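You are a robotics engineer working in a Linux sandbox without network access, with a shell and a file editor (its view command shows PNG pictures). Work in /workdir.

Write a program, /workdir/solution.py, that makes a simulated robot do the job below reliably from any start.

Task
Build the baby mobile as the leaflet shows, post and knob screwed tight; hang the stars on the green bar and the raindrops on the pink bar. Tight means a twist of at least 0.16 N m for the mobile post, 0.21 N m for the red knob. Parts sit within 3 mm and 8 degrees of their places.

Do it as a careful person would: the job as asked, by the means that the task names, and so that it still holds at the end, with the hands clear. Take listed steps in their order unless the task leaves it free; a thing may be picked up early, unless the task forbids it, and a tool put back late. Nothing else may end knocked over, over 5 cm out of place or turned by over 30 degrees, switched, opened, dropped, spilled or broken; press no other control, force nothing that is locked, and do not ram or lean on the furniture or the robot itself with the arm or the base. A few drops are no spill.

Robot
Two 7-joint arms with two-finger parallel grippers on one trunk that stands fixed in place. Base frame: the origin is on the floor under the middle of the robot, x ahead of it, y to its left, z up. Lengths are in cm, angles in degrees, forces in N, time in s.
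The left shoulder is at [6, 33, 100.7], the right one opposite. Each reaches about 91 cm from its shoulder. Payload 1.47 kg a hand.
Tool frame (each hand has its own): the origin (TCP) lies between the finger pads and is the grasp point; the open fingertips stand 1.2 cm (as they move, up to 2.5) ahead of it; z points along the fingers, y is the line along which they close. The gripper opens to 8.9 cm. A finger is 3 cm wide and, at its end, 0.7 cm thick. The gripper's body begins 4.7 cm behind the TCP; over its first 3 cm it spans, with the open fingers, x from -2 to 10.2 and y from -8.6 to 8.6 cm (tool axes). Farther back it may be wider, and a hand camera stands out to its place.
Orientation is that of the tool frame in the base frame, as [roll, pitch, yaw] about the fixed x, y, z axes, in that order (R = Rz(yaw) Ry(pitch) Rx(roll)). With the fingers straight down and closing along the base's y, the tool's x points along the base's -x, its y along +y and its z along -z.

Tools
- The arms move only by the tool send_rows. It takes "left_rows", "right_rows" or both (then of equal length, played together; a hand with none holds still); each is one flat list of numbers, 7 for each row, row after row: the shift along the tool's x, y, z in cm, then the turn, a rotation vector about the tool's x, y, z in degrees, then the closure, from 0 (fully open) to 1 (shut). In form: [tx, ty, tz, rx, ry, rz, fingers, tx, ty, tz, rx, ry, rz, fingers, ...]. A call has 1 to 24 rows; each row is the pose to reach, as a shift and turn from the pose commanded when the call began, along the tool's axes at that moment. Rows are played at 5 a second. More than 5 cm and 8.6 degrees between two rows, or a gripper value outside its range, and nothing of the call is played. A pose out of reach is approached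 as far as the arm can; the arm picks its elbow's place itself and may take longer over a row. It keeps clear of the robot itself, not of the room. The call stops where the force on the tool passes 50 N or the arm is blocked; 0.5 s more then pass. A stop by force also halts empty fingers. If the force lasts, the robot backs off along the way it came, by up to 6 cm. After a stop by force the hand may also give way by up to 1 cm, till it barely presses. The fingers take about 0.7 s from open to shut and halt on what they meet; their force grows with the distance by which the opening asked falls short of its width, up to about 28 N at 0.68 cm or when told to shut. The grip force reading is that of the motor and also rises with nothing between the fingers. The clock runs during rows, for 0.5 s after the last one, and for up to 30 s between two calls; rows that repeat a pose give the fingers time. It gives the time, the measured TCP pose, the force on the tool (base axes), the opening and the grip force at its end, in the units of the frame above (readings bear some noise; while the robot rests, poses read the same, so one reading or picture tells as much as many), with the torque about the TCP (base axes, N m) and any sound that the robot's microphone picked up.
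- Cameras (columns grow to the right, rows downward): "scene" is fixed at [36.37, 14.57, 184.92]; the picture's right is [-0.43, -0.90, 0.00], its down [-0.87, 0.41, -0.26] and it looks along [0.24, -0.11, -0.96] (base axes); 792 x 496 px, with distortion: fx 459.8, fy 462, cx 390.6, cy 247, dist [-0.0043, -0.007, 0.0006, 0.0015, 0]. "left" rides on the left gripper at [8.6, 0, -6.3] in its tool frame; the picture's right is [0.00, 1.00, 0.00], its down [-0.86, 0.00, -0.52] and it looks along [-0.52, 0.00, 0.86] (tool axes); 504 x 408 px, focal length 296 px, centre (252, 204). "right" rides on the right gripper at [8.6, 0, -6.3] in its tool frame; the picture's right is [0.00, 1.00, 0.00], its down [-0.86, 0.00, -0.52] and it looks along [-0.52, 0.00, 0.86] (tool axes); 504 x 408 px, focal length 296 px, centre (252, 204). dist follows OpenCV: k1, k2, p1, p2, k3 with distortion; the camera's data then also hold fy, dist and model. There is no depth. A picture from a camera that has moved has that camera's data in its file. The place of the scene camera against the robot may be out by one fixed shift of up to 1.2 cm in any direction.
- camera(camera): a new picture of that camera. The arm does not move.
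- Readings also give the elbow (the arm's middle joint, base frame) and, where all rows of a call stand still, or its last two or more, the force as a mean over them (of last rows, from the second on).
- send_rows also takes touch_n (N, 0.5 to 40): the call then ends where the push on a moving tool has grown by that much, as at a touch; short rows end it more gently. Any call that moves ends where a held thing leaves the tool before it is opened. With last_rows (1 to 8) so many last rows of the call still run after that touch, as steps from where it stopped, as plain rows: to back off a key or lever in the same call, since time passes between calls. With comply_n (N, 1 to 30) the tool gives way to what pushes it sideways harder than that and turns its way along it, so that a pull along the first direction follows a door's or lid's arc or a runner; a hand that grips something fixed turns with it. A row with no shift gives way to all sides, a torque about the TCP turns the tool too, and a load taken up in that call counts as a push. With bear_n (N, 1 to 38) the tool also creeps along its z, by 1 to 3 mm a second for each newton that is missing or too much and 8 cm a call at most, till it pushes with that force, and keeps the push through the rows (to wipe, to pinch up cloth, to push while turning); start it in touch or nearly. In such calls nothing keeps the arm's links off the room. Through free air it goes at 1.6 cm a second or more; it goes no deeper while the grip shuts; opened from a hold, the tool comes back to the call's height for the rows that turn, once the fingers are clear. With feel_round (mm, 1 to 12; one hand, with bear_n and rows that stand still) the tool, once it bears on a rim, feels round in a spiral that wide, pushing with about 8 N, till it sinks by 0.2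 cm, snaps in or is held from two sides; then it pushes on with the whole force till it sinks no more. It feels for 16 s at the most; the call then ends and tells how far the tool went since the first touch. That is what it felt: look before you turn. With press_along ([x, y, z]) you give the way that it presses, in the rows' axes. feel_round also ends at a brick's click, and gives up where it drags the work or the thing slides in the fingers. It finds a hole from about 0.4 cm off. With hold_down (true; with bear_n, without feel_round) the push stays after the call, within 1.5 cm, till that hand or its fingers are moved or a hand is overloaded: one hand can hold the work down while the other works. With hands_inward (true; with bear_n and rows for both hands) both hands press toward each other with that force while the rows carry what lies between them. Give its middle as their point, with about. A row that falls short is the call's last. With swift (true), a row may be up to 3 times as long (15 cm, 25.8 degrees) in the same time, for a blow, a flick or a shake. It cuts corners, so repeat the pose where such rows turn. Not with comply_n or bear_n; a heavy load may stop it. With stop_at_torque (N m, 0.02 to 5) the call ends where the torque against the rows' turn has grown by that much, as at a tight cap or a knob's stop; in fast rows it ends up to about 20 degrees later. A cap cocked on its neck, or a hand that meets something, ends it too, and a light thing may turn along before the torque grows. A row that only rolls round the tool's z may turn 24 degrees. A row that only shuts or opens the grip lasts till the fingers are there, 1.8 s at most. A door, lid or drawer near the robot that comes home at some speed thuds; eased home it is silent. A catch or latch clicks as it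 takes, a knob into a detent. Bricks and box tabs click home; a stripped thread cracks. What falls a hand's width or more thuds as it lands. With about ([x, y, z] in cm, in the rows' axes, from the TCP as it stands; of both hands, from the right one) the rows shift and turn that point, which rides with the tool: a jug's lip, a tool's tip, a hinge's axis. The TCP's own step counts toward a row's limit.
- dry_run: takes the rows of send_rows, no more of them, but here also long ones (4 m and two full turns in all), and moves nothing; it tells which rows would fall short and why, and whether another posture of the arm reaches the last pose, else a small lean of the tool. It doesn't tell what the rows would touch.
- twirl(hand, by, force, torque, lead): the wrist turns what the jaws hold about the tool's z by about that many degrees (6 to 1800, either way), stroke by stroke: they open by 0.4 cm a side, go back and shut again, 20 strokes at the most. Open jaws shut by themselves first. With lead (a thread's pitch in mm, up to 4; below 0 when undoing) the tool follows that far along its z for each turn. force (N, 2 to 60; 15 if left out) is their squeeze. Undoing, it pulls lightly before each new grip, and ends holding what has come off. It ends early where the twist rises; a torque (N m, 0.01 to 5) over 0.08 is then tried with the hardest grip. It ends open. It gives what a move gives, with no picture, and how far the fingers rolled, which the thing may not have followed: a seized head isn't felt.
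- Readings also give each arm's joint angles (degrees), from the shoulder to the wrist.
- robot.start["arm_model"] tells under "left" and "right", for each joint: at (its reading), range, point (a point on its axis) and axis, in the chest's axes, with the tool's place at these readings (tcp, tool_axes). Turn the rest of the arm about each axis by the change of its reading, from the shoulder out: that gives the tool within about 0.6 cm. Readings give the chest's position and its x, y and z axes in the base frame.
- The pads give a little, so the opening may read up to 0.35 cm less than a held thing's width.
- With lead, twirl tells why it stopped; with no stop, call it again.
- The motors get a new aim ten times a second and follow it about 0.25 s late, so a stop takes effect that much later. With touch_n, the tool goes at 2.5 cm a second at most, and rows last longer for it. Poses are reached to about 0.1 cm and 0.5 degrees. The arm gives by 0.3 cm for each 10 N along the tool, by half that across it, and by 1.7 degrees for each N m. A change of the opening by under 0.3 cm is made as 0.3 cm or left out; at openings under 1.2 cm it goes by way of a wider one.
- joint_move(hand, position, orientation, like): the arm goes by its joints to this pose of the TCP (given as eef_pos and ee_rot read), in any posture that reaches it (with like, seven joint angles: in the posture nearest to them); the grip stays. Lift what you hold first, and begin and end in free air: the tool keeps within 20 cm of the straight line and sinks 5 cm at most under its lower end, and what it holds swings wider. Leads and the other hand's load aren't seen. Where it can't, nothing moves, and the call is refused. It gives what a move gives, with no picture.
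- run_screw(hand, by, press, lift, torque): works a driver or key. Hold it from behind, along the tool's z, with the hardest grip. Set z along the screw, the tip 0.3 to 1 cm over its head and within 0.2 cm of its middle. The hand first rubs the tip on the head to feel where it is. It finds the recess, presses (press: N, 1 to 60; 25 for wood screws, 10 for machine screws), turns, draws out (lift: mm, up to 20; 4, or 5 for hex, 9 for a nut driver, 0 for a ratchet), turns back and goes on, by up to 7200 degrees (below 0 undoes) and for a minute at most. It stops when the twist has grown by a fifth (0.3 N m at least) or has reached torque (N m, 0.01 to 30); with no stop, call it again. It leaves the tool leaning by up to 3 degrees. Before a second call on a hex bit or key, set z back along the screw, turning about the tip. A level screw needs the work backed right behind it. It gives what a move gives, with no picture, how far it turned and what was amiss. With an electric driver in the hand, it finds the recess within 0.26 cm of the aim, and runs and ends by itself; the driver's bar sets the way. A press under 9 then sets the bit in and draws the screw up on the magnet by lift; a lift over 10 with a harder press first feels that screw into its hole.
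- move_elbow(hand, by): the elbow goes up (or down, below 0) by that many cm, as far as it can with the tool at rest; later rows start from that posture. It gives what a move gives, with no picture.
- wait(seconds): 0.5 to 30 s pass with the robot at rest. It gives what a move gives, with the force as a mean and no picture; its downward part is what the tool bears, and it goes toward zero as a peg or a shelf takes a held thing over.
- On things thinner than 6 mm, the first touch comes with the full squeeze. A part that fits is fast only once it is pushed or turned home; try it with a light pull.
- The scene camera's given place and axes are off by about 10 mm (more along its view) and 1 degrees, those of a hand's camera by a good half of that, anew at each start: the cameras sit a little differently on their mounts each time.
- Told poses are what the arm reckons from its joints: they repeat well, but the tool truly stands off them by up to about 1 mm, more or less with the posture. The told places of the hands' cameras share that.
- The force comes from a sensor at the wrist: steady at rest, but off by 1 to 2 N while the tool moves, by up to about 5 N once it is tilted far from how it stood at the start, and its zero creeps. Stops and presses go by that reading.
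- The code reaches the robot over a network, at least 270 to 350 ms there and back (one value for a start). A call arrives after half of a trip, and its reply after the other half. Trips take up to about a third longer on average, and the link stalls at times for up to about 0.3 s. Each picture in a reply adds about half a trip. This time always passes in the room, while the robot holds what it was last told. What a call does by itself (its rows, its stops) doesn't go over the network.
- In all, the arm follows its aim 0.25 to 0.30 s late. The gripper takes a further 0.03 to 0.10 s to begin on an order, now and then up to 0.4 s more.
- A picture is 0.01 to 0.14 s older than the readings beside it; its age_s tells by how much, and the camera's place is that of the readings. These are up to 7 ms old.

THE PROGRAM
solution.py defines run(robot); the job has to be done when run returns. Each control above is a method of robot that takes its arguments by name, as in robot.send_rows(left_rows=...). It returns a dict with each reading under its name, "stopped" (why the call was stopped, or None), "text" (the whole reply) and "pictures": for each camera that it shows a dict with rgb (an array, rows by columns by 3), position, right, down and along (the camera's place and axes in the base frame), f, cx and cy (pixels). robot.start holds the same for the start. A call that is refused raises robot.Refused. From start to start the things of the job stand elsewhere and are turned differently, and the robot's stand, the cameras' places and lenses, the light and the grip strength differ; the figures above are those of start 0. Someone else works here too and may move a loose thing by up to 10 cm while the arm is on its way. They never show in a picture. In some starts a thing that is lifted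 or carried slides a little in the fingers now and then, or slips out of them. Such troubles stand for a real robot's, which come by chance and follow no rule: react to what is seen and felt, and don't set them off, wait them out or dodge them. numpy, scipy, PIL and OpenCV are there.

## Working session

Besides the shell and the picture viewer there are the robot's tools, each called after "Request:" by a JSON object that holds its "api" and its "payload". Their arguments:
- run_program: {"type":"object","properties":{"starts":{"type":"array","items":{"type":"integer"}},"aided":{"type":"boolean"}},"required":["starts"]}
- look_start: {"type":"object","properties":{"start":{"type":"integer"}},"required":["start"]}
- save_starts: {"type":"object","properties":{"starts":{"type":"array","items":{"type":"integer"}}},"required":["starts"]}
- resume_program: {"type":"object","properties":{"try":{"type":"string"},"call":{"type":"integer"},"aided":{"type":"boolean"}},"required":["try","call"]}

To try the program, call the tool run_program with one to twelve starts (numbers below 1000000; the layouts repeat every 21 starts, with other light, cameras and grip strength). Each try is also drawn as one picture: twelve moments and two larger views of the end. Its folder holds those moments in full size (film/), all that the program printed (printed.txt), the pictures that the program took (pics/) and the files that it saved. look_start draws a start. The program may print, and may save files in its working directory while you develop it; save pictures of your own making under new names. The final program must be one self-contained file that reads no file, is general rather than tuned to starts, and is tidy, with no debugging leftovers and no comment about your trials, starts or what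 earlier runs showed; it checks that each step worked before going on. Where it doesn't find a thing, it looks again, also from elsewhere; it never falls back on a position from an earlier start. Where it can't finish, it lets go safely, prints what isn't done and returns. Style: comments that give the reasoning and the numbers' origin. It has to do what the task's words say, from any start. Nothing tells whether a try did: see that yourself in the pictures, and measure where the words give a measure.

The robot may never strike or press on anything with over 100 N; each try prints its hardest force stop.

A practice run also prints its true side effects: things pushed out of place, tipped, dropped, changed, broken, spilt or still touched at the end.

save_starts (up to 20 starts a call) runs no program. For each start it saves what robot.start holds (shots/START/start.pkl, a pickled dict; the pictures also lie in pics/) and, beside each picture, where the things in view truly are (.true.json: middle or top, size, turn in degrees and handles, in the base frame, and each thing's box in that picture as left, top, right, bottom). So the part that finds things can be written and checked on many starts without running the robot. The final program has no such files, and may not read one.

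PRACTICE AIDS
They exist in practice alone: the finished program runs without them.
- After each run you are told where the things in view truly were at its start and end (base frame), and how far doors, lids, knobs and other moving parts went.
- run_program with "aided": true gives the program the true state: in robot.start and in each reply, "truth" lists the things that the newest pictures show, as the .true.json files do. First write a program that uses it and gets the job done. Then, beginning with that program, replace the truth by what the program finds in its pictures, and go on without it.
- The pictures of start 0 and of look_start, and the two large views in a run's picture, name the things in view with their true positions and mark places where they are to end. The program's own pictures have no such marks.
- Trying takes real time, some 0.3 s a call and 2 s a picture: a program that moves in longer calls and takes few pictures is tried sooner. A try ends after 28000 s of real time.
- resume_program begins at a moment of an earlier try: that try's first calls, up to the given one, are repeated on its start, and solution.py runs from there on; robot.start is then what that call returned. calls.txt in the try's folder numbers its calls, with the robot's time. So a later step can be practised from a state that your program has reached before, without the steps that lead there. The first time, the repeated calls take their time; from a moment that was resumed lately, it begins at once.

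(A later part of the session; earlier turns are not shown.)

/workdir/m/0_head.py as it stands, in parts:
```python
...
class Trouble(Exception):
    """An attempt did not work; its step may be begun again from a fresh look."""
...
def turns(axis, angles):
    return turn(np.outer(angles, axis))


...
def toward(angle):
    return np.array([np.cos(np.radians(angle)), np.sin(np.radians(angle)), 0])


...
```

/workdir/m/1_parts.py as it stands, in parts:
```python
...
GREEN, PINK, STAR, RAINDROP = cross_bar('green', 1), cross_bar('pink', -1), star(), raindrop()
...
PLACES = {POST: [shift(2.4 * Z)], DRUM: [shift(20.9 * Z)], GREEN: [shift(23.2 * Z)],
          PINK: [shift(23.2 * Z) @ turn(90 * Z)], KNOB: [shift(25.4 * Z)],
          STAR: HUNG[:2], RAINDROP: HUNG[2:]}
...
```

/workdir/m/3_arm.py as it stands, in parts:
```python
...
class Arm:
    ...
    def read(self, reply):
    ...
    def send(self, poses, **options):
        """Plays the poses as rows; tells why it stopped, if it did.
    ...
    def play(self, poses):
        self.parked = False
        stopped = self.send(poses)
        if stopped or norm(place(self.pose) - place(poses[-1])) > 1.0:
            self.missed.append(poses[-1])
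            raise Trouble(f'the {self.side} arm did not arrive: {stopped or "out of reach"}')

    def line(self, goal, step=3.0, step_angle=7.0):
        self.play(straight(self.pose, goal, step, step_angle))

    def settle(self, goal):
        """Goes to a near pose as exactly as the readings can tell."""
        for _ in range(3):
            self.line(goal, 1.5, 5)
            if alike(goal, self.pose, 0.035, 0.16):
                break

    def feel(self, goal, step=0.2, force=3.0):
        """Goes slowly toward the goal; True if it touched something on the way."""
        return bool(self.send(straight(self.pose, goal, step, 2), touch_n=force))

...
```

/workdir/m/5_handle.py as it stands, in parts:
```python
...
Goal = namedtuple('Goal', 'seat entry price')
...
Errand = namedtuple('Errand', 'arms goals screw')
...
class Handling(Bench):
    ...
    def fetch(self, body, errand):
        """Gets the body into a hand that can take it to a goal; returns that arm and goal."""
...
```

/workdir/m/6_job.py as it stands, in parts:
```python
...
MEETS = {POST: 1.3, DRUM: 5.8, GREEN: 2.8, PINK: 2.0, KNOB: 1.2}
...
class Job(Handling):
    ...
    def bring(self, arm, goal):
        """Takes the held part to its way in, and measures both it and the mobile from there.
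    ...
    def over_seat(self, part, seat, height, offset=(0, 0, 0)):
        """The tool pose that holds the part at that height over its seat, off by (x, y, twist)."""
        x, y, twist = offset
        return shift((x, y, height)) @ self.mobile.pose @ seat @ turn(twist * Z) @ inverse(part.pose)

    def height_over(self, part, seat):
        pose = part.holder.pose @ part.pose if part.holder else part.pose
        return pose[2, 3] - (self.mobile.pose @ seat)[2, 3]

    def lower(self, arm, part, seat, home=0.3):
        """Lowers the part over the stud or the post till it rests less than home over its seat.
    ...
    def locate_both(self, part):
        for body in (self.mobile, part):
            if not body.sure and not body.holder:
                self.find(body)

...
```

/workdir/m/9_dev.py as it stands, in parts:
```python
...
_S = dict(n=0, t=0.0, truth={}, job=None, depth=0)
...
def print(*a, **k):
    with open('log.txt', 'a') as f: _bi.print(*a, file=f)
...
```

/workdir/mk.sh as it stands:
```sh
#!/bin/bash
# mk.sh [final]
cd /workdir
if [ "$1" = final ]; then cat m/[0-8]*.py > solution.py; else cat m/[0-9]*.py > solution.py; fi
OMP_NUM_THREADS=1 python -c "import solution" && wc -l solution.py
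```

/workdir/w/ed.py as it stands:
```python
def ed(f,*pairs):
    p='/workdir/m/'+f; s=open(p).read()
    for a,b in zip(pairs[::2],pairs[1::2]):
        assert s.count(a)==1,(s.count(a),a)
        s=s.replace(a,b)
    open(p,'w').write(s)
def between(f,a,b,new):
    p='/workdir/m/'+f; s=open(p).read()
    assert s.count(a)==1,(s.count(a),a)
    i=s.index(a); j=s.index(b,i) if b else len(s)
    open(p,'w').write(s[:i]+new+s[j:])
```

```bash
cd /workdir; W=200 w/L 024_start48 | grep -v "TEXT move_el" | sed 's/stopped in row \([0-9]*\) (left hand): the force on the to*l*/r\1/; s/send {touch_n: 2.5}//' | tail -n +8 | head -90
```

```text
[353] fetched left goal tool [62.76 15.63 99.51] [-180. -44.9 -92.2] in hand [3.29 0. 6.56] [180. -44.9 -0.]
[353] bring left 
[361] pink bar 0.95 n 142 [3.35 0.01 6.42] [179.6 -44.5 -0.] held err [0.08 0.18 0.21] ty -92.0 tt 1
[361] in hand [3.29 0. 6.56] [180. -44.9 -0.] first [3.37 0. 6.38] [179.8 -44.7 0.1] err [0.09 0.13 0.07] ty -92.0 tt 1
[361] mobile [62.58 8.73 73.99] [0. 0. 177.9] err [0.08 0.03 -0.06] ty -16.0 tt 0
[365]  r15 [62.81 15.76 101.1] [-179.9 -45.3 -91.6] F [0. 0.1 -0.5] T [-0.1 0.02 -0.03] h=1.64
[367]  r9 [62.86 15.67 100.41] [179.9 -44.6 -92.1] F [-0.3 -0.8 0.3] T [-0.03 0. -0.02] h=0.86
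[369]  r4 [62.83 15.85 100.31] [-179.9 -44.8 -91.7] F [0. -0.8 0.] T [-0.04 0.02 -0.05] h=0.79
[371]  r9 [62.8 15.72 99.52] [-179.9 -44.8 -92.1] F [0.1 -0.2 0.2] T [-0.03 0.04 -0.03] h=-0.00
TRIAL 0 pos 1.64 [np.float64(0.86), np.float64(0.79), np.float64(-0.0)] [0.1 -0.2 0.2] [-0.03 0.04 -0.03]
[376]  r7 [62.69 15.74 100.31] [-180. -44.6 -91.5] F [0. 0. 0.1] T [-0.08 0.04 -0.04] h=0.75
[377] send {bear_n: 2} [62.78 15.87 100.2] [179.8 -45.4 -91.5] F [-0.5 -0.7 1.9] T [-0.16 0.06 -0.03] h=0.74
[378] send {bear_n: 2} [62.66 15.79 100.22] [-179.8 -45. -91.8] F [0. -0.2 2.2] T [-0.12 0.03 -0.01] h=0.71
[379] send {bear_n: 2} [62.63 15.78 100.26] [179.8 -44.3 -91.5] F [0.3 -0.1 0.5] T [-0.07 0.05 -0.02] h=0.67
[380] send {bear_n: 2} [62.82 15.81 99.41] [-179.8 -45. -92.1] F [0.2 -1.5 0.5] T [0.03 0.01 0.01] h=-0.10
TRIAL 1 bear 0.75 [np.float64(0.74), np.float64(0.71), np.float64(0.67), np.float64(-0.1)] [0.2 -1.5 0.5] [0.03 0.01 0.01]
[383] pink bar 0.94 n 133 [3.51 0.01 6.3] [179.6 -42.1 0.] held err [0.03 0.18 0.17] ty -92.0 tt 2
[383] in hand [3.44 0. 6.48] [179.8 -42.2 -0.] first [3.37 0. 6.38] [179.8 -44.7 0.1] err [0.03 0.1 -0.01] ty -92.0 tt 2
[387]  r8 [62.86 15.71 100.43] [-179.6 -42.7 -91.7] F [0. -0.6 0.1] T [0. 0.03 -0.03] h=0.80
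[389]  r10 [62.83 15.68 99.65] [-179.7 -42. -92.] F [-0.1 -0.5 0.2] T [-0.07 0.01 0.] h=-0.06
TRIAL 2 pos 0.8 [np.float64(-0.06)] [-0.1 -0.5 0.2] [-0.07 0.01 0.]
[394]  r8 [62.83 15.78 100.37] [-179.7 -42.5 -91.5] F [-0.2 -0.7 0.6] T [-0.03 0. 0.] h=0.72
[395] send {bear_n: 2} [62.81 15.83 100.3] [-179.5 -42.5 -92.] F [0.9 -0.7 2.] T [-0.13 -0.02 0.01] h=0.65
[396] send {bear_n: 2} [62.8 15.8 100.04] [-179.9 -42.3 -91.1] F [-0.9 -0.9 1.3] T [-0.11 -0.01 -0.02] h=0.36
[397] send {bear_n: 2} [62.82 15.69 99.4] [-179.6 -41.8 -91.9] F [-0.5 -2.2 1.8] T [-0.06 0. -0.03] h=-0.34
TRIAL 3 bear 0.72 [np.float64(0.65), np.float64(0.36), np.float64(-0.34)] [-0.5 -2.2 1.8] [-0.06 0. -0.03]
[400] pink bar 0.96 n 132 [3.84 0.01 5.94] [179.7 -38.1 -0.] held err [0.01 0.19 0.23] ty -91.0 tt 4
[400] in hand [3.79 0.01 6.12] [179.9 -38.3 -0.1] first [3.37 0. 6.38] [179.8 -44.7 0.1] err [0.01 0.11 0.06] ty -91.0 tt 4
[404]  r8 [62.81 15.68 100.33] [-179.8 -38.5 -92.1] F [0.8 -3.1 0.2] T [-0.01 -0.03 0.07] h=0.70
[406]  r7 [62.87 15.7 99.89] [179.8 -37.9 -92.] F [-0.5 -3.2 -0.2] T [-0.03 0.04 -0.07] h=0.18
TRIAL 4 pos 0.7 [np.float64(0.18)] [-0.5 -3.2 -0.2] [-0.03 0.04 -0.07]
[410]  r4 [62.83 15.86 100.81] [179.7 -38.6 -91.9] F [-0.3 -0.7 0.4] T [-0.03 0.02 -0.03] h=1.19
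[411] send {bear_n: 2} [62.8 15.81 100.72] [-179.8 -38.1 -92.9] F [-0.1 -1.3 2.] T [-0.14 -0.03 0.03] h=1.04
[412] send {bear_n: 2} [62.85 15.96 100.63] [-179.6 -38.3 -92.3] F [0. -0.3 0.1] T [-0.03 -0.02 0.01] h=0.97
[413] send {bear_n: 2} [62.77 15.82 100.53] [-179.7 -38.3 -92.7] F [-0.1 -1.1 0.4] T [-0.06 0. -0.02] h=0.87
[414] send {bear_n: 2} [62.78 15.89 100.49] [179.6 -38.3 -91.9] F [0. -1.4 0.9] T [-0.01 0.04 -0.07] h=0.83
TRIAL 5 bear 1.19 [np.float64(1.04), np.float64(0.97), np.float64(0.87), np.float64(0.83)] [0. -1.4 0.9] [-0.01 0.04 -0.07]
[417] pink bar 0.91 n 118 [4.17 -0.01 5.43] [-180. -30. -0.4] held err [0.05 0.14 0.09] ty -92.0 tt 9
[417] in hand [4.14 -0.02 5.62] [-179.8 -30.2 -0.4] first [3.37 0. 6.38] [179.8 -44.7 0.1] err [0.05 0.05 -0.07] ty -92.0 tt 9
[421]  r14 [62.76 15.62 100.03] [-179.9 -30.3 -92.4] F [0.3 -0.6 -0.7] T [0.09 0.03 -0.04] h=0.07
TRIAL 6 pos 0.07 [] [0.3 -0.6 -0.7] [0.09 0.03 -0.04]
[426]  r14 [62.76 15.65 100.03] [179.9 -30.3 -91.4] F [-0.5 -0.9 0.9] T [0.06 -0.01 -0.04] h=0.07
TRIAL 7 bear 0.07 [] [-0.5 -0.9 0.9] [0.06 -0.01 -0.04]
[429] pink bar 0.92 n 127 [4.94 -0.02 4.04] [-179.6 -14.4 -0.1] held err [0.08 0.06 -0.02] ty -91.0 tt 17
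[429] in hand [4.96 -0.02 4.23] [-179.4 -14.5 -0.1] first [3.37 0. 6.38] [179.8 -44.7 0.1] err [0.08 -0.05 -0.17] ty -91.0 tt 17
[433]  r16 [62.48 14.83 99.81] [179.6 -14.4 -91.4] F [0.3 -0.8 -0.5] T [0.13 0.04 -0.04] h=-0.26
TRIAL 8 pos -0.26 [] [0.3 -0.8 -0.5] [0.13 0.04 -0.04]
[438]  r16 [62.55 14.86 99.7] [179.2 -14.6 -91.3] F [-0.5 -0.7 0.6] T [0.03 -0.03 -0.04] h=-0.35
TRIAL 9 bear -0.35 [] [-0.5 -0.7 0.6] [0.03 -0.03 -0.04]
[441] pink bar 0.93 n 147 [5.23 -0.02 1.95] [-179.6 4.3 -0.1] held err [0.04 0.04 0.2] ty -91.0 tt 19
[441] in hand [5.31 -0.03 2.13] [-179.4 4.1 -0.1] first [3.37 0. 6.38] [179.8 -44.7 0.1] err [0.04 -0.08 0.06] ty -91.0 tt 19
[445]  r5 [62.54 13.99 100.9] [179.1 4.1 -91.8] F [-0.1 -4. 0.4] T [0.01 -0.02 -0.03] h=1.20
[447]  r4 [62.55 14.05 100.9] [179.4 4.2 -91.8] F [0. -3.5 1.1] T [-0.06 0.03 -0.04] h=1.19
[449]  r4 [62.61 14.07 100.85] [179.4 3.9 -91.8] F [0.1 -3.3 0.8] T [-0.07 -0.03 -0.02] h=1.17
[451]  r5 [62.63 14.14 100.8] [179.7 4.2 -91.6] F [1.5 -2.6 0.2] T [0.01 -0.05 0.04] h=1.09
[453]  r4 [62.58 14.09 100.8] [179.4 4.4 -91.7] F [2.3 -1.6 0.3] T [0.1 -0.04 0.08] h=1.07
TRIAL 10 pos 1.2 [np.float64(1.19), np.float64(1.17), np.float64(1.09), np.float64(1.07)] [2.3 -1.6 0.3] [0.1 -0.04 0.08]
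[458]  r6 [62.57 14.13 100.72] [179. 4.1 -91.] F [2.2 -1.8 0.] T [0.02 -0.05 0.07] h=1.02
[459] send {bear_n: 2} [62.45 14.19 100.75] [179.5 4. -91.4] F [2.6 -1.2 0.9] T [-0.05 -0.04 0.08] h=1.06
[460] send {bear_n: 2} [62.5 14.16 100.72] [179.5 4. -90.6] F [2.5 -0.6 2.1] T [-0.04 -0.09 0.1] h=1.03
[461] send {bear_n: 2} [62.5 14.16 100.73] [179.4 4.1 -91.1] F [2.7 -1.4 0.9] T [0.01 -0.08 0.1] h=1.03
[462] send {bear_n: 2} [62.45 14.15 100.76] [179.5 4.3 -91.2] F [2.9 -0.4 2.] T [-0.11 -0.02 0.09] h=1.04
TRIAL 11 bear 1.02 [np.float64(1.06), np.float64(1.03), np.float64(1.03), np.float64(1.04)] [2.9 -0.4 2.] [-0.11 -0.02 0.09]
[465] pink bar 0.93 n 139 [5.26 -0.03 1.48] [179.9 8.4 -0.2] held err [0. -0.09 0.28] ty -91.0 tt 4
[465] in hand [5.35 -0.03 1.64] [-179.9 8.3 -0.3] first [3.37 0. 6.38] [179.8 -44.7 0.1] err [0. -0.17 0.11] ty -91.0 tt 4
TRIAL 12 pos -0.46 [] [3.5 0. 5.2] [-0.23 -0.07 0.15]
[474]  r11 [62.46 13.85 99.95] [179.8 8.2 -92.3] F [-0.5 -0.2 0.5] T [0.03 -0.04 -0.04] h=0.36
[475] send {bear_n: 2} [62.58 13.76 98.94] [-179.9 8.4 -92.] F [2.5 -1.1 0.4] T [0.04 -0.04 0.08] h=-0.67
TRIAL 13 bear 0.36 [np.float64(-0.67)] [2.5 -1.1 0.4] [0.04 -0.04 0.08]
[478] pink bar 0.93 n 123 [4.7 -0.03 -0.42] [179.9 26.1 -0.2] held err [-0. 0.02 0.19] ty -92.0 tt 18
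[478] in hand [4.84 -0.04 -0.3] [-180. 26. -0.2] first [3.37 0. 6.38] [179.8 -44.7 0.1] err [-0.01 -0.11 0.05] ty -92.0 tt 18
```

```bash
cd /workdir; python - <<'E'
exec(open('w/ed.py').read())
between('6_job.py','    def lower(self, arm, part, seat, home=0.3):','        part.sure = False  # it may be held',
'''    def lower(self, arm, part, seat, home=0.3):
        """Lowers the part over the stud or the post till it rests less than home over its seat.

        The mobile tips at about 2 N sideways, so a part that misses the stud is lifted and tried
        again beside that spot. Once round the post, it is only wriggled in its 0.5 mm of play.
        """
        meets, offset = MEETS[part.shape], np.zeros(3)
        arm.line(self.over_seat(part, seat, meets + 1), 1.5)
        height, tries = meets, 0
        while tries < 25:
            if height > meets - 0.5:
                # A sunflower's seeds cover a disc evenly, from the middle outward.
                offset, tries = 0.11 * tries ** 0.5 * toward(137.5 * tries), tries + 1
                arm.settle(self.over_seat(part, seat, meets + 0.3, offset))
                caught = arm.feel(self.over_seat(part, seat, meets - 0.4, offset), 0.07, 2.5)
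            else:
                wriggle = [(24 - k) / 110 * toward(60 * k) + 1.5 * np.sin(k * np.pi / 12) * Z for k in range(1, 25)]
                arm.send([self.over_seat(part, seat, height - 0.02, offset + each) for each in wriggle])
                caught, tries = False, tries + 3
            if not caught and not arm.feel(self.over_seat(part, seat, -0.6, offset), 0.12, 2.5):
                arm.line(self.over_seat(part, seat, meets, offset), 1.5)
                raise Trouble(f'the {part.name} met nothing')
            height = self.height_over(part, seat)
            if height < home:
                return
        arm.line(self.over_seat(part, seat, meets + 1, offset), 0.5)
''')
E
cat > w/exp.py <<'E'
part=job.pink; seat=PLACES[PINK][0]; entry=(MEETS[PINK]+1.5)*Z
job.locate_both(part)
arm,goal=job.fetch(part,Errand([job.builder],[Goal(seat@s,entry,0) for s in turns(Z,(0,180))],False))
seat=goal.seat
for trial in range(7):
    job.bring(arm,goal); n=_S['n']
    try: job.lower(arm,part,seat); ok=True
    except Trouble as e: ok=e
    print('TRIAL',trial,ok,_S['n']-n)
    arm.line(job.over_seat(part,seat,3.5),0.5)
E
./mk.sh
```

```text
2257 solution.py
```

Request:
{"api": "resume_program", "payload": {"try": "023_start48", "call": 336, "aided": true}}

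```text
start 48: the program ran to its end; ended at 647 s after 15 calls; force stops 0; side effects: none; picture: runs/025_start48/film.png
truly, at the start (base frame, cm): mobile foot middle [69.2, -2.8, 75.9], turned -11.0 degrees; mobile drum middle [77.5, 31.0, 75.5], turned -174.0 degrees; green cross bar middle [57.5, 37.3, 74.8], turned 49.0 degrees; pink cross bar middle [87.5, 12.8, 74.8], turned -78.0 degrees; wooden star middle [56.7, -17.2, 74.8], turned -74.0 degrees; wooden star middle [76.2, -25.4, 74.8], turned -86.0 degrees; wooden raindrop middle [63.5, -34.1, 74.8], turned -87.0 degrees; wooden raindrop middle [73.5, -16.3, 74.8], turned -89.0 degrees; mobile post middle [67.8, 17.8, 75.6], turned 153.0 degrees; red knob middle [54.7, 0.1, 75.4], turned -149.0 degrees
truly, at the end (base frame, cm): mobile foot middle [62.5, 8.7, 75.9], turned -16.0 degrees; mobile drum middle [62.5, 8.6, 94.9], turned 152.0 degrees; green cross bar middle [62.5, 8.6, 97.2], turned -2.0 degrees; pink cross bar middle [85.2, 12.5, 75.2], turned -54.0 degrees; wooden star middle [56.7, -17.2, 74.8], turned -74.0 degrees; wooden star middle [76.2, -25.4, 74.8], turned -86.0 degrees; wooden raindrop middle [63.5, -34.1, 74.8], turned -87.0 degrees; wooden raindrop middle [73.5, -16.3, 74.8], turned -89.0 degrees; mobile post middle [62.5, 8.7, 87.8], turned 159.0 degrees; red knob middle [54.7, 0.1, 75.4], turned -149.0 degrees
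```

Request:
{"api": "resume_program", "payload": {"try": "023_start50", "call": 554, "aided": true}}

```text
start 50: the program ran to its end; ended at 1263 s after 140 calls; force stops 0; side effects: mob bar high is still touched; picture: runs/026_start50/film.png
truly, at the start (base frame, cm): mobile foot middle [60.7, -15.6, 75.9], turned -160.0 degrees; mobile drum middle [64.7, 1.3, 75.5], turned -19.0 degrees; green cross bar middle [54.2, 10.4, 74.8], turned -101.0 degrees; pink cross bar middle [79.9, 10.4, 74.8], turned 95.0 degrees; wooden star middle [57.6, -34.0, 74.8], turned -72.0 degrees; wooden star middle [74.8, -47.0, 74.8], turned -85.0 degrees; wooden raindrop middle [56.1, -43.6, 74.8], turned -76.0 degrees; wooden raindrop middle [78.5, -35.0, 74.8], turned -105.0 degrees; mobile post middle [87.4, -16.3, 75.6], turned -163.0 degrees; red knob middle [62.0, 9.7, 75.4], turned 134.0 degrees
truly, at the end (base frame, cm): mobile foot middle [57.1, -0.8, 75.9], turned 160.0 degrees; mobile drum middle [57.1, -0.8, 94.9], turned -13.0 degrees; green cross bar middle [57.1, -0.8, 97.2], turned 0.0 degrees; pink cross bar middle [57.1, -0.7, 100.6], turned 90.0 degrees; wooden star middle [57.6, -34.0, 74.8], turned -72.0 degrees; wooden star middle [74.8, -47.0, 74.8], turned -85.0 degrees; wooden raindrop middle [56.1, -43.6, 74.8], turned -76.0 degrees; wooden raindrop middle [78.5, -35.0, 74.8], turned -105.0 degrees; mobile post middle [57.1, -0.8, 87.8], turned -76.0 degrees; red knob middle [62.0, 9.7, 75.4], turned 134.0 degrees
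```

```bash
cd /workdir; for r in 025_start48 026_start50; do W=200 w/L $r | grep -E "send|TRIAL|in hand|Error|Trace" | sed 's/stopped in row \([0-9]*\) (left hand): the force on the to*l*/r\1/; s/send {touch_n: 2.5}//; s/first.*err/err/' ; done
```

```text
Traceback (most recent call last):
 File "solution.py", line 961, in send
[581] in hand [5.57 0. 3.75] [180. -14.9 -0.] err [-0.05 0.13 0.08] ty 110.0 tt 0
[581] fetched left goal tool [57.07 5.59 99.4] [180. -14.9 -89.3] in hand [5.57 0. 3.75] [180. -14.9 -0.]
[589] in hand [5.57 0. 3.75] [180. -14.9 -0.] err [0.07 0.06 0.12] ty 90.0 tt 0
[595]  r16 [57.11 5.71 99.47] [179.7 -15. -89.] F [-1. -1.1 1.] T [0.18 -0.15 0.03] h=0.08
TRIAL 0 True 6
[604] in hand [5.57 0. 3.75] [180. -14.9 -0.] err [0.03 0.09 0.09] ty 91.0 tt 1
[610]  r16 [57.14 5.7 99.45] [-180. -15.2 -89.5] F [-1.2 -0.7 1.2] T [0.12 -0.17 0.03] h=0.10
TRIAL 1 True 6
[619] in hand [5.57 0. 3.75] [180. -14.9 -0.] err [0.03 0.07 0.07] ty 90.0 tt 0
[625]  r17 [57.11 5.65 99.45] [-179.8 -15. -89.6] F [-0.6 -0.7 1.] T [0.12 -0.11 0.03] h=0.08
TRIAL 2 True 6
[634] in hand [5.57 0. 3.75] [180. -14.9 -0.] err [0.02 0.09 0.05] ty 90.0 tt 0
[640]  r16 [57.08 5.65 99.46] [-179.9 -15.1 -89.5] F [-0.9 -0.7 0.8] T [0.11 -0.14 0.04] h=0.11
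TRIAL 3 True 6
[649] in hand [5.57 0. 3.75] [180. -14.9 -0.] err [0.07 0.08 0.07] ty 90.0 tt 0
[655]  r10 [57.16 5.62 100.25] [-179.9 -14.9 -89.5] F [-1.3 -0.5 0.9] T [0.12 -0.17 0.03] h=0.86
[657]  r3 [56.99 5.6 100.22] [179.7 -14.9 -89.6] F [-0.9 -0.6 1.3] T [0.12 -0.11 0.02] h=0.83
[659]  r9 [57.14 5.63 99.47] [-179.9 -14.8 -89.8] F [-1. -0.5 1.2] T [0.09 -0.17 0.03] h=0.07
TRIAL 4 True 10
[668] in hand [5.57 0. 3.75] [180. -14.9 -0.] err [0.06 0.08 0.03] ty 90.0 tt 1
[674]  r17 [57.2 5.68 99.45] [-179.9 -15. -90.4] F [-0.8 -0.5 1.3] T [0.1 -0.15 0.03] h=0.07
TRIAL 5 True 6
[683] in hand [5.57 0. 3.75] [180. -14.9 -0.] err [-0.02 0.1 0.11] ty 90.0 tt 1
[689]  r10 [57.21 5.56 100.23] [-179.9 -14.9 -90.7] F [-1.2 0. 1.2] T [0.05 -0.17 0.03] h=0.85
[691]  r3 [57.14 5.72 100.23] [-179.9 -14.7 -90.4] F [-0.8 -0.8 -0.2] T [0.1 -0.14 0.04] h=0.82
[693]  r9 [57.21 5.66 99.45] [-179.9 -14.8 -90.2] F [-0.8 -0.4 1.] T [0.1 -0.15 0.03] h=0.06
TRIAL 6 True 10
```

```bash
cd /workdir; cat mk.sh; wc -l m/*.py; cat m/0_head.py m/1_parts.py
```

```text
#!/bin/bash
# mk.sh [final]
cd /workdir
if [ "$1" = final ]; then cat m/[0-8]*.py > solution.py; else cat m/[0-9]*.py > solution.py; fi
OMP_NUM_THREADS=1 python -c "import solution" && wc -l solution.py
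   121 m/0_head.py
   275 m/1_parts.py
   378 m/2_vision.py
   341 m/3_arm.py
   216 m/4_bench.py
   331 m/5_handle.py
   466 m/6_job.py
   129 m/9_dev.py
  2257 total
"""Builds the baby mobile: foot, post, drum, green bar, pink bar, knob, stars, raindrops.

Every part has a solid model. Its outline is fitted to the edges in the pictures, on the table,
in the fingers and on the mobile. A small planner chooses arm, grip and path from those poses.
Each step looks, acts and checks; one that did not work is begun again from a fresh look.

Units are cm, degrees, N and N m. A pose is a 4 x 4 matrix; most functions also take stacks.
"""
import contextlib
import copy
import functools
import itertools
from collections import namedtuple

import cv2
import numpy as np
from scipy.spatial import ConvexHull, cKDTree
from scipy.spatial.transform import Rotation

TABLE = 74.0  # height of the table top
X, Y, Z = np.eye(3)


class Trouble(Exception):
    """An attempt did not work; its step may be begun again from a fresh look."""


# ---------------------------------------------------------------- geometry

def norm(v):
    return np.linalg.norm(v, axis=-1)


def unit(v):
    return v / np.maximum(norm(v), 1e-9)[..., None]


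def ramp(value, zero, one):
    return np.clip((value - zero) / (one - zero), 0, 1)


def wrap(angle, period=360):
    return (angle + period / 2) % period - period / 2


def shift(offset):
    offset = np.asarray(offset, float)
    pose = np.tile(np.eye(4), offset.shape[:-1] + (1, 1))
    pose[..., :3, 3] = offset
    return pose


def turn(rotation_vector):
    vector = np.asarray(rotation_vector, float)
    pose = shift(np.zeros_like(vector))
    pose[..., :3, :3] = Rotation.from_rotvec(vector, degrees=True).as_matrix()
    return pose


def turns(axis, angles):
    return turn(np.outer(angles, axis))


def swing(pose, point, rotation_vector):
    """The pose after a turn about a point, both in the outer frame."""
    return shift(point) @ turn(rotation_vector) @ shift(-point) @ pose


def frame(z, x, origin=(0, 0, 0)):
    z = unit(np.asarray(z, float))
    y = unit(np.cross(z, x))
    pose = shift(origin)
    pose[:3, :3] = np.column_stack([np.cross(y, z), y, z])
    return pose


def place(pose):
    return pose[..., :3, 3]


def rotation_vector(pose):
    return Rotation.from_matrix(pose[..., :3, :3]).as_rotvec(degrees=True)


def carry(pose, points):
    """Points of the pose's own frame, in the outer frame."""
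    return points @ np.swapaxes(pose[..., :3, :3], -1, -2) + place(pose)[..., None, :]


def heading(v):
    return np.degrees(np.arctan2(v[..., 1], v[..., 0]))


def toward(angle):
    return np.array([np.cos(np.radians(angle)), np.sin(np.radians(angle)), 0])


def angle_between(a, b):
    return np.degrees(np.arccos(np.clip(np.sum(unit(a) * unit(b), -1), -1, 1)))


def thin(points, cell):
    """Indices of one point for each grid cell."""
    return np.unique(np.floor(points / cell).astype(int), axis=0, return_index=True)[1]


def grid(reach, cell):
    """Points of a level square grid round the origin."""
    steps = np.arange(-reach, reach, cell)
    return np.stack(np.meshgrid(steps, steps, [0.0]), -1).reshape(-1, 3)


def level_distance(a, b):
    return norm((a - b)[..., :2])


inverse = np.linalg.inv


def alike(a, b, distance, angle):
    return norm(place(a) - place(b)) < distance and norm(rotation_vector(a @ inverse(b))) < angle


# ---------------------------------------------------------------- solid models

class Piece:
    """A convex solid of one colour, with sample points along its edges and on its faces."""

    def __init__(self, colour, corners):
        corners = np.asarray(corners, float)
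        hull = ConvexHull(corners)
        self.colour, self.corners = colour, corners
        self.centre = corners.mean(0)
        self.radius = norm(corners - self.centre).max()
        self.planes = hull.equations[thin(hull.equations + 5e-5, 1e-4)]
        edges, skin = [], []
        for i, (triangle, neighbours) in enumerate(zip(hull.simplices, hull.neighbors)):
            for k, j in enumerate(neighbours):
                if i < j and hull.equations[i, :3] @ hull.equations[j, :3] < 0.99999:
                    a, b = corners[np.delete(triangle, k)]
                    count = int(norm(b - a) / 0.25) + 1
                    rest = np.r_[unit(b - a), self.centre, hull.equations[i], hull.equations[j]]
                    points = a + np.outer((np.arange(count) + 0.5) / count, b - a)
                    edges.append(np.c_[points, np.tile(rest, (count, 1))])
            a, b, c = corners[triangle]
            u, v = np.meshgrid(*(np.linspace(0, 1, int(norm(side) / 0.5) + 2)
                                 for side in (b - a, c - a)))
            inside = u + v <= 1
            skin.append(a + np.outer(u[inside], b - a) + np.outer(v[inside], c - a))
        self.edges = np.vstack(edges)  # point, direction, piece's centre, the two faces' planes
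        self.skin = np.vstack(skin)


def box(colour, xs, ys, zs):
    return Piece(colour, list(itertools.product(xs, ys, zs)))


def lathe(colour, profile, axis=Z, sides=24):
    """A round piece from (radius, position along the axis) pairs."""
    spokes = carry(turns(axis, np.arange(sides) * 360 / sides), Y[None])[:, 0]
    return Piece(colour, np.vstack([r * spokes + h * axis for r, h in profile]))


def hole(radius, height):
    """The mouth of a hole, drawn as a thin disc on its face."""
    return lathe('hole', [(radius, height - 0.01), (radius, height + 0.01)])


# A place to grip: the pads close along the axis, and the fingertips reach past the point by an
# overlap between least and most. The planner prefers grips of low cost.
Grip = namedtuple('Grip', 'point axis width least most cost')
SAME, SPINS = np.eye(4)[None], turns(Z, range(0, 360, 15))


class Shape:
    """A kind of part.

    rests: turns that lay it on a stable side, those that suit the job better first.
    twins: turns that leave it as it was.
    """

    def __init__(self, colour, pieces, rests=SAME, twins=SAME, grips=()):
        self.colour, self.pieces, self.twins, self.grips = colour, pieces, twins, grips
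        self.corners = np.vstack([p.corners for p in pieces])
        self.centre = (self.corners.min(0) + self.corners.max(0)) / 2
        self.radius = norm(self.corners - self.centre).max()
        self.edges = np.vstack([p.edges for p in pieces])
        self.edge_colours = np.concatenate([[p.colour] * len(p.edges) for p in pieces])
        skin = np.vstack([p.skin for p in pieces])
        self.skin = skin[thin(skin, 0.5)]
        rests = np.array(rests) @ shift(-self.centre)
        self.rests = shift(np.outer(-carry(rests, self.corners)[..., 2].min(1), Z)) @ rests

    def distance(self, points):
        """How far the points are outside it: exact off its faces, a little short off its edges."""
        return np.min([(points @ p.planes[:, :3].T + p.planes[:, 3]).max(-1) for p in self.pieces], 0)

    def plus(self, other, pose, colour=None):
        """This shape with another one added to it."""
        added = [Piece(colour or p.colour, carry(pose, p.corners)) for p in other.pieces]
        return Shape(self.colour, self.pieces + added)

    def rest_of(self, pose):
        """The number of the rest that is nearest to this pose."""
        ups = (pose @ self.twins)[:, 2, :3]
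        return int((ups @ self.rests[:, 2, :3].T).max(0).argmax())


def cross_bar(colour, notch):
    """A bar along x; its half-depth notch is on top (notch = 1) or underneath (-1)."""
    def block(xs, zs):  # with its long edges rounded
        return Piece(colour, [*itertools.product(xs, (-1.2, 1.2), np.multiply(zs, 0.88)),
                              *itertools.product(xs, (-1.12, 1.12), zs)])

    pieces = [block((-1.225, 1.225), (0, -0.8 * notch)), hole(0.55, 0), hole(0.55, -0.8 * notch)]
    bead = [(0.43, 12.53), (0.7, 12.88), (0.71, 13.36), (0.3, 13.8)]
    for end in (-1, 1):
        pieces += [block((1.225 * end, 10 * end), (-0.8, 0.8)), lathe('wood', bead, X * end, 12),
                   lathe('wood', [(0.43, 10), (0.43, 12.6)], X * end, 12)]
    # 3.4 cm off the middle the fingers clear the other bar and leave the hole in view.
    grips = [Grip(X * x, axis, width, -0.1, 0.9, x / 3 - 1) for x in (3.4, 5.8, 8.3)
             for axis, width in ((Y, 2.4), (Z, 1.6))]
    return Shape(colour, pieces, turns(X, (0, 90, 180)), turns(Z, (0, 180)), grips)


def ornament(colour, polygons, middle, edge_rests, body_grips):
    """An ornament cut from 1.6 cm board: its ring round the z axis, its body toward -x."""
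    ring = [[r * toward(b) for r in (1.15, 1.8) for b in (a, a + 15)] for a in range(0, 360, 15)]
    pieces = [Piece(colour, [corner + z * Z for corner in polygon for z in (-0.8, 0.8)])
              for polygon in ring + polygons]
    rests = [np.eye(4)] + [frame(-toward(a), Z).T for a in edge_rests]
    grips = [Grip(0 * X, toward(90 + a), 3.6, -0.1, 0.9, abs(a) / 40) for a in range(-45, 46, 15)]
    grips += [Grip(middle, Z, 1.6, 0, 1.2, 1)] + body_grips
    return Shape(colour, pieces, rests, turns(X, (0, 180)), grips)


def star():
    middle = -4.17 * X
    arm = ((0, 0), (1.6, -36), (2.78, -3.5), (2.78, 3.5), (1.6, 36))
    arms = [[middle + r * toward(a + b) for r, b in arm] for a in range(0, 360, 72)]
    # One pad takes a point, the other the two points opposite.
    grips = [Grip(middle + 0.23 * toward(a), toward(a), 5.1, -0.1, 0.9, 2.5) for a in (72, -72)]
    return ornament('yellow', arms, middle, (180, 108), grips)


def raindrop():
    middle = -5.45 * X
    outline = [middle + 2.3 * toward(a) for a in range(60, 301, 10)]
    outline += [-1.65 * X + y * Y for y in (-0.5, 0.5)]
    grips = [Grip(middle, toward(90 + a), 4.6, -0.1, 0.9, 0.8) for a in (-15, 0, 15)]
    return ornament('blue', [outline], middle, (82,), grips)


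# Outer sizes are those of the parts; the inner ones were measured in close pictures of them.
FOOT = Shape('wood', [lathe('wood', [(7.5, 0), (7.52, 2.0), (7.2, 2.4)], sides=64),
                      lathe('steel', [(0.4, 2.4), (0.4, 3.7)], sides=12)],
             twins=SPINS, grips=[Grip(3.2 * Z, Y, 0.8, -0.25, 0.55, 0)])
# Lying, the post rests on its base and the end of its shaft. From above, the fingers only reach
# the shaft's last centimetre before the stud meets the palm.
POST = Shape('wood', [lathe('wood', [(2.2, 0), (2.2, 1.7), (1.25, 3.0)], sides=32),
                      lathe('wood', [(1.25, 3.0), (1.25, 17.0)]),
                      lathe('wood', [(0.5, 17.0), (0.5, 21.5)], sides=16),
                      lathe('steel', [(0.37, 21.5), (0.37, 22.8)], sides=12)],
             turns(Y, (0, 93.5)), SPINS,
             [Grip(Z * h, Y, 2.5, 0.35, 1.2, abs(h - 9) / 8) for h in (4.6, 7, 9.5, 12, 14.5)]
             + [Grip(Z * 16.45, Y, 2.5, 0.5, 0.55, 1.5)])
DRUM = Shape('white', [lathe('shade', [(2.8, -1.45), (2.8, 1.45)], sides=40),
                       *(lathe('white', [(2.8, z), (2.8, 0.98 * z)], sides=40) for z in (-1.5, 1.5)),
                       hole(0.55, 1.5), hole(0.55, -1.5)],
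             turns(Y, (0, 90)), np.vstack([SPINS, turn(180 * Y) @ SPINS]),
             [Grip(0 * Z, Y, 5.6, -0.3, 0.9, 0)])
KNOB = Shape('red', [lathe('red', [(1.03, -1.4), (1.6, -0.8), (1.6, 0.67), (0.85, 1.4)]),
                     hole(0.42, -1.4)],
             turns(Y, (0, 90, 180)), SPINS, [Grip(0 * Z, Y, 3.2, 0, 0.6, 0), Grip(0 * Z, Z, 2.8, 0.4, 1.0, 1)])
GREEN, PINK, STAR, RAINDROP = cross_bar('green', 1), cross_bar('pink', -1), star(), raindrop()
# The leaflet is a 42 cm sheet that leans back over its base; its lower edge is the x axis.
LEAN = np.tan(np.radians(30))
LEAFLET = Shape('paper', [Piece('paper', [(x, y + (z - 0.3) * LEAN, z) for x in (-21, 21)
                                          for y in (0, 0.1) for z in (0.3, 26.5)]),
                          box('mask', (-21, 21), (0.8, 19.3), (0, 0.1))])

# Where each part belongs in the foot's frame, from stacking their heights. The pegs are free from
# 10 to 12.6 cm, and a ring hangs with its middle 0.72 cm under its peg's axis.
PLAY = 0.72
HUNG = turns(Z, (0, 180, 90, 270)) @ frame(X, Z, (11.3, 0, 23.2 - PLAY))
PLACES = {POST: [shift(2.4 * Z)], DRUM: [shift(20.9 * Z)], GREEN: [shift(23.2 * Z)],
          PINK: [shift(23.2 * Z) @ turn(90 * Z)], KNOB: [shift(25.4 * Z)],
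          STAR: HUNG[:2], RAINDROP: HUNG[2:]}
# The room that the mobile takes up, whichever way its bars point.
ENVELOPE = Shape('mask', [lathe('mask', [(radius, low), (radius, high)])
                          for radius, low, high in ((7.5, 0, 2.4), (2.2, 0, 26.8), (13.8, 22.4, 24))])


class Body:
    """A thing and where it is: in the base frame or, while it is held, in its tool's frame."""

    def __init__(self, name, shape, pose=None, holder=None):
        self.name, self.shape, self.pose, self.holder = name, shape, pose, holder
        self.sure = False  # whether a hand's camera has seen it there

    def at(self, pose):
        return Body(self.name, self.shape, pose, self.holder)

    def seen_from(self, view):
        """Its pose in the base frame at the time of that picture."""
        return view.tool @ self.pose if self.holder else self.pose

    @property
    def middle(self):
        return carry(self.pose, self.shape.centre[None])[0]

    @property
    def height(self):
        """Of its lowest point over the table."""
        return carry(self.pose, self.shape.corners)[:, 2].min() - TABLE

    def laid_flat(self):
        """As it would lie on the table, on the stable side that is nearest to its pose."""
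        ups = (self.shape.rests[:, None] @ self.shape.twins)[..., 2, :3].reshape(-1, 3) @ self.pose[:3, :3].T
        up = ups[ups[:, 2].argmax()]
        level = self.at(swing(self.pose, self.middle, unit(np.cross(up, Z)) * angle_between(up, Z)))
        return self.at(shift(-level.height * Z) @ level.pose)


# ---------------------------------------------------------------- the hand's own shape

OPEN = 8.88  # widest opening
PAD = 1.5    # half a finger's width


def fingertip(gap):
    """How far the fingertips stand ahead of the TCP: the linkage draws them back as it opens."""
    return np.interp(gap, (0, 1.3, 2.7, 4.5, 6.2, OPEN), (2.44, 2.51, 2.53, 2.39, 2.1, 1.26))


# Each finger as its camera sees it, from the pad's face and the tip; fitted to many pictures.
# Pieces of the colour 'mask' only hide things.
FINGERS = [Shape('black', [box('black', (-1.61, 1.61), (side * 0.055, side * 0.67), (-3.0, -0.44)),
                           box('black', (-1.39, 1.39), (side * -0.025, side * 0.055), (-5.5, -0.35)),
                           box('mask', (-1.3, 1.75), (side * 0.055, side * 1.0), (-6.5, -2.3)),
                           box('mask', (-1.0, 2.0), (side * 0.3, side * 4.5), (-8.0, -4.0))])
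           for side in (-1, 1)]


def hand_balls(gap):
    """Balls (x, y, z, radius) in the tool frame that fill the hand at this opening."""
    tip, balls = fingertip(gap), []
    knuckle = np.array([np.interp(gap, (1.8, OPEN), ends) for ends in ((4.6, 7.2), (-4.7, -6.8))])
    for side in (-1, 1):
        balls += [(x, side * (gap / 2 + y), tip, 0) for x in (-PAD, PAD) for y in (0, 0.7)]
        for xs, depths, r in (((-1.15, 0, 1.15), (0.35, 1.0), 0.35),
                              ((-0.85, 0.85), (1.7, 2.7, 3.7), 0.65)):
            balls += [(x, side * (gap / 2 + r), tip - d, r) for x in xs for d in depths]
        for y, z in np.linspace((gap / 2 + 1.6, tip - 5), knuckle, 3):
            balls.append((0, side * y, z, 1.5))
        balls += [(0, side * 2.8, -7.3, 2.6), (0, side * 1.6, -11.5, 3.8)]
    balls += [(0, 0, -7.3, 2.6), (-4.3, 0, -10.2, 2.5), (9.2, 0, -8.3, 2.1), (6.3, 0, -10.2, 1.5)]
    return np.array(balls + [(0, 0, z, 4.2) for z in (-16, -20, -24)])


class Holds(namedtuple('Holds', 'poses widths prices')):
    """Ways to hold a part: the tool's poses in the part's frame, and the widths between the pads."""

    def where(self, choice):
        return Holds(*(field[choice] for field in self))

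    def dearer(self, extra):
        """With these prices added: the cheapest first, and those of infinite price left out."""
        prices = self.prices + extra
        order = np.argsort(prices)[:np.isfinite(prices).sum()]
        return Holds(self.poses, self.widths, prices).where(order)

    @property
    def count(self):
        return len(self.prices)


@functools.cache
def holds_of(shape):
    """Each grip from every side, at several depths, in the pads' middle or toward their edges."""
    around = (turns(Y, range(0, 360, 15))[:, None] @ turns(Z, (0, 180))).reshape(-1, 4, 4)
    found = []
    for grip in shape.grips:
        facing = X if grip.axis @ Z else Z
        base = frame(facing, np.cross(grip.axis, facing), grip.point)
        balls = hand_balls(grip.width + 0.6)
        for overlap in np.arange(grip.most, grip.least - 0.01, -0.2):
            for aside in (0, -0.8, 0.8):
                poses = base @ around @ shift((aside, 0, overlap - fingertip(grip.width)))
                poses = poses[(shape.distance(carry(poses, balls[:, :3])) - balls[:, 3]).min(1) > 0.19]
                # A part's origin is its hole, which the camera should see.
                hidden = ramp(-place(inverse(poses))[:, 0], 1, 3)
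                prices = grip.cost + 2 * (grip.most - overlap) + 0.8 * abs(aside) + hidden
                found += [(twin @ poses, np.full(len(poses), grip.width), prices) for twin in shape.twins]
    holds = Holds(*map(np.concatenate, zip(*found)))
    return holds.where(thin(holds.poses.reshape(-1, 16) + 0.0123, 0.05))
```

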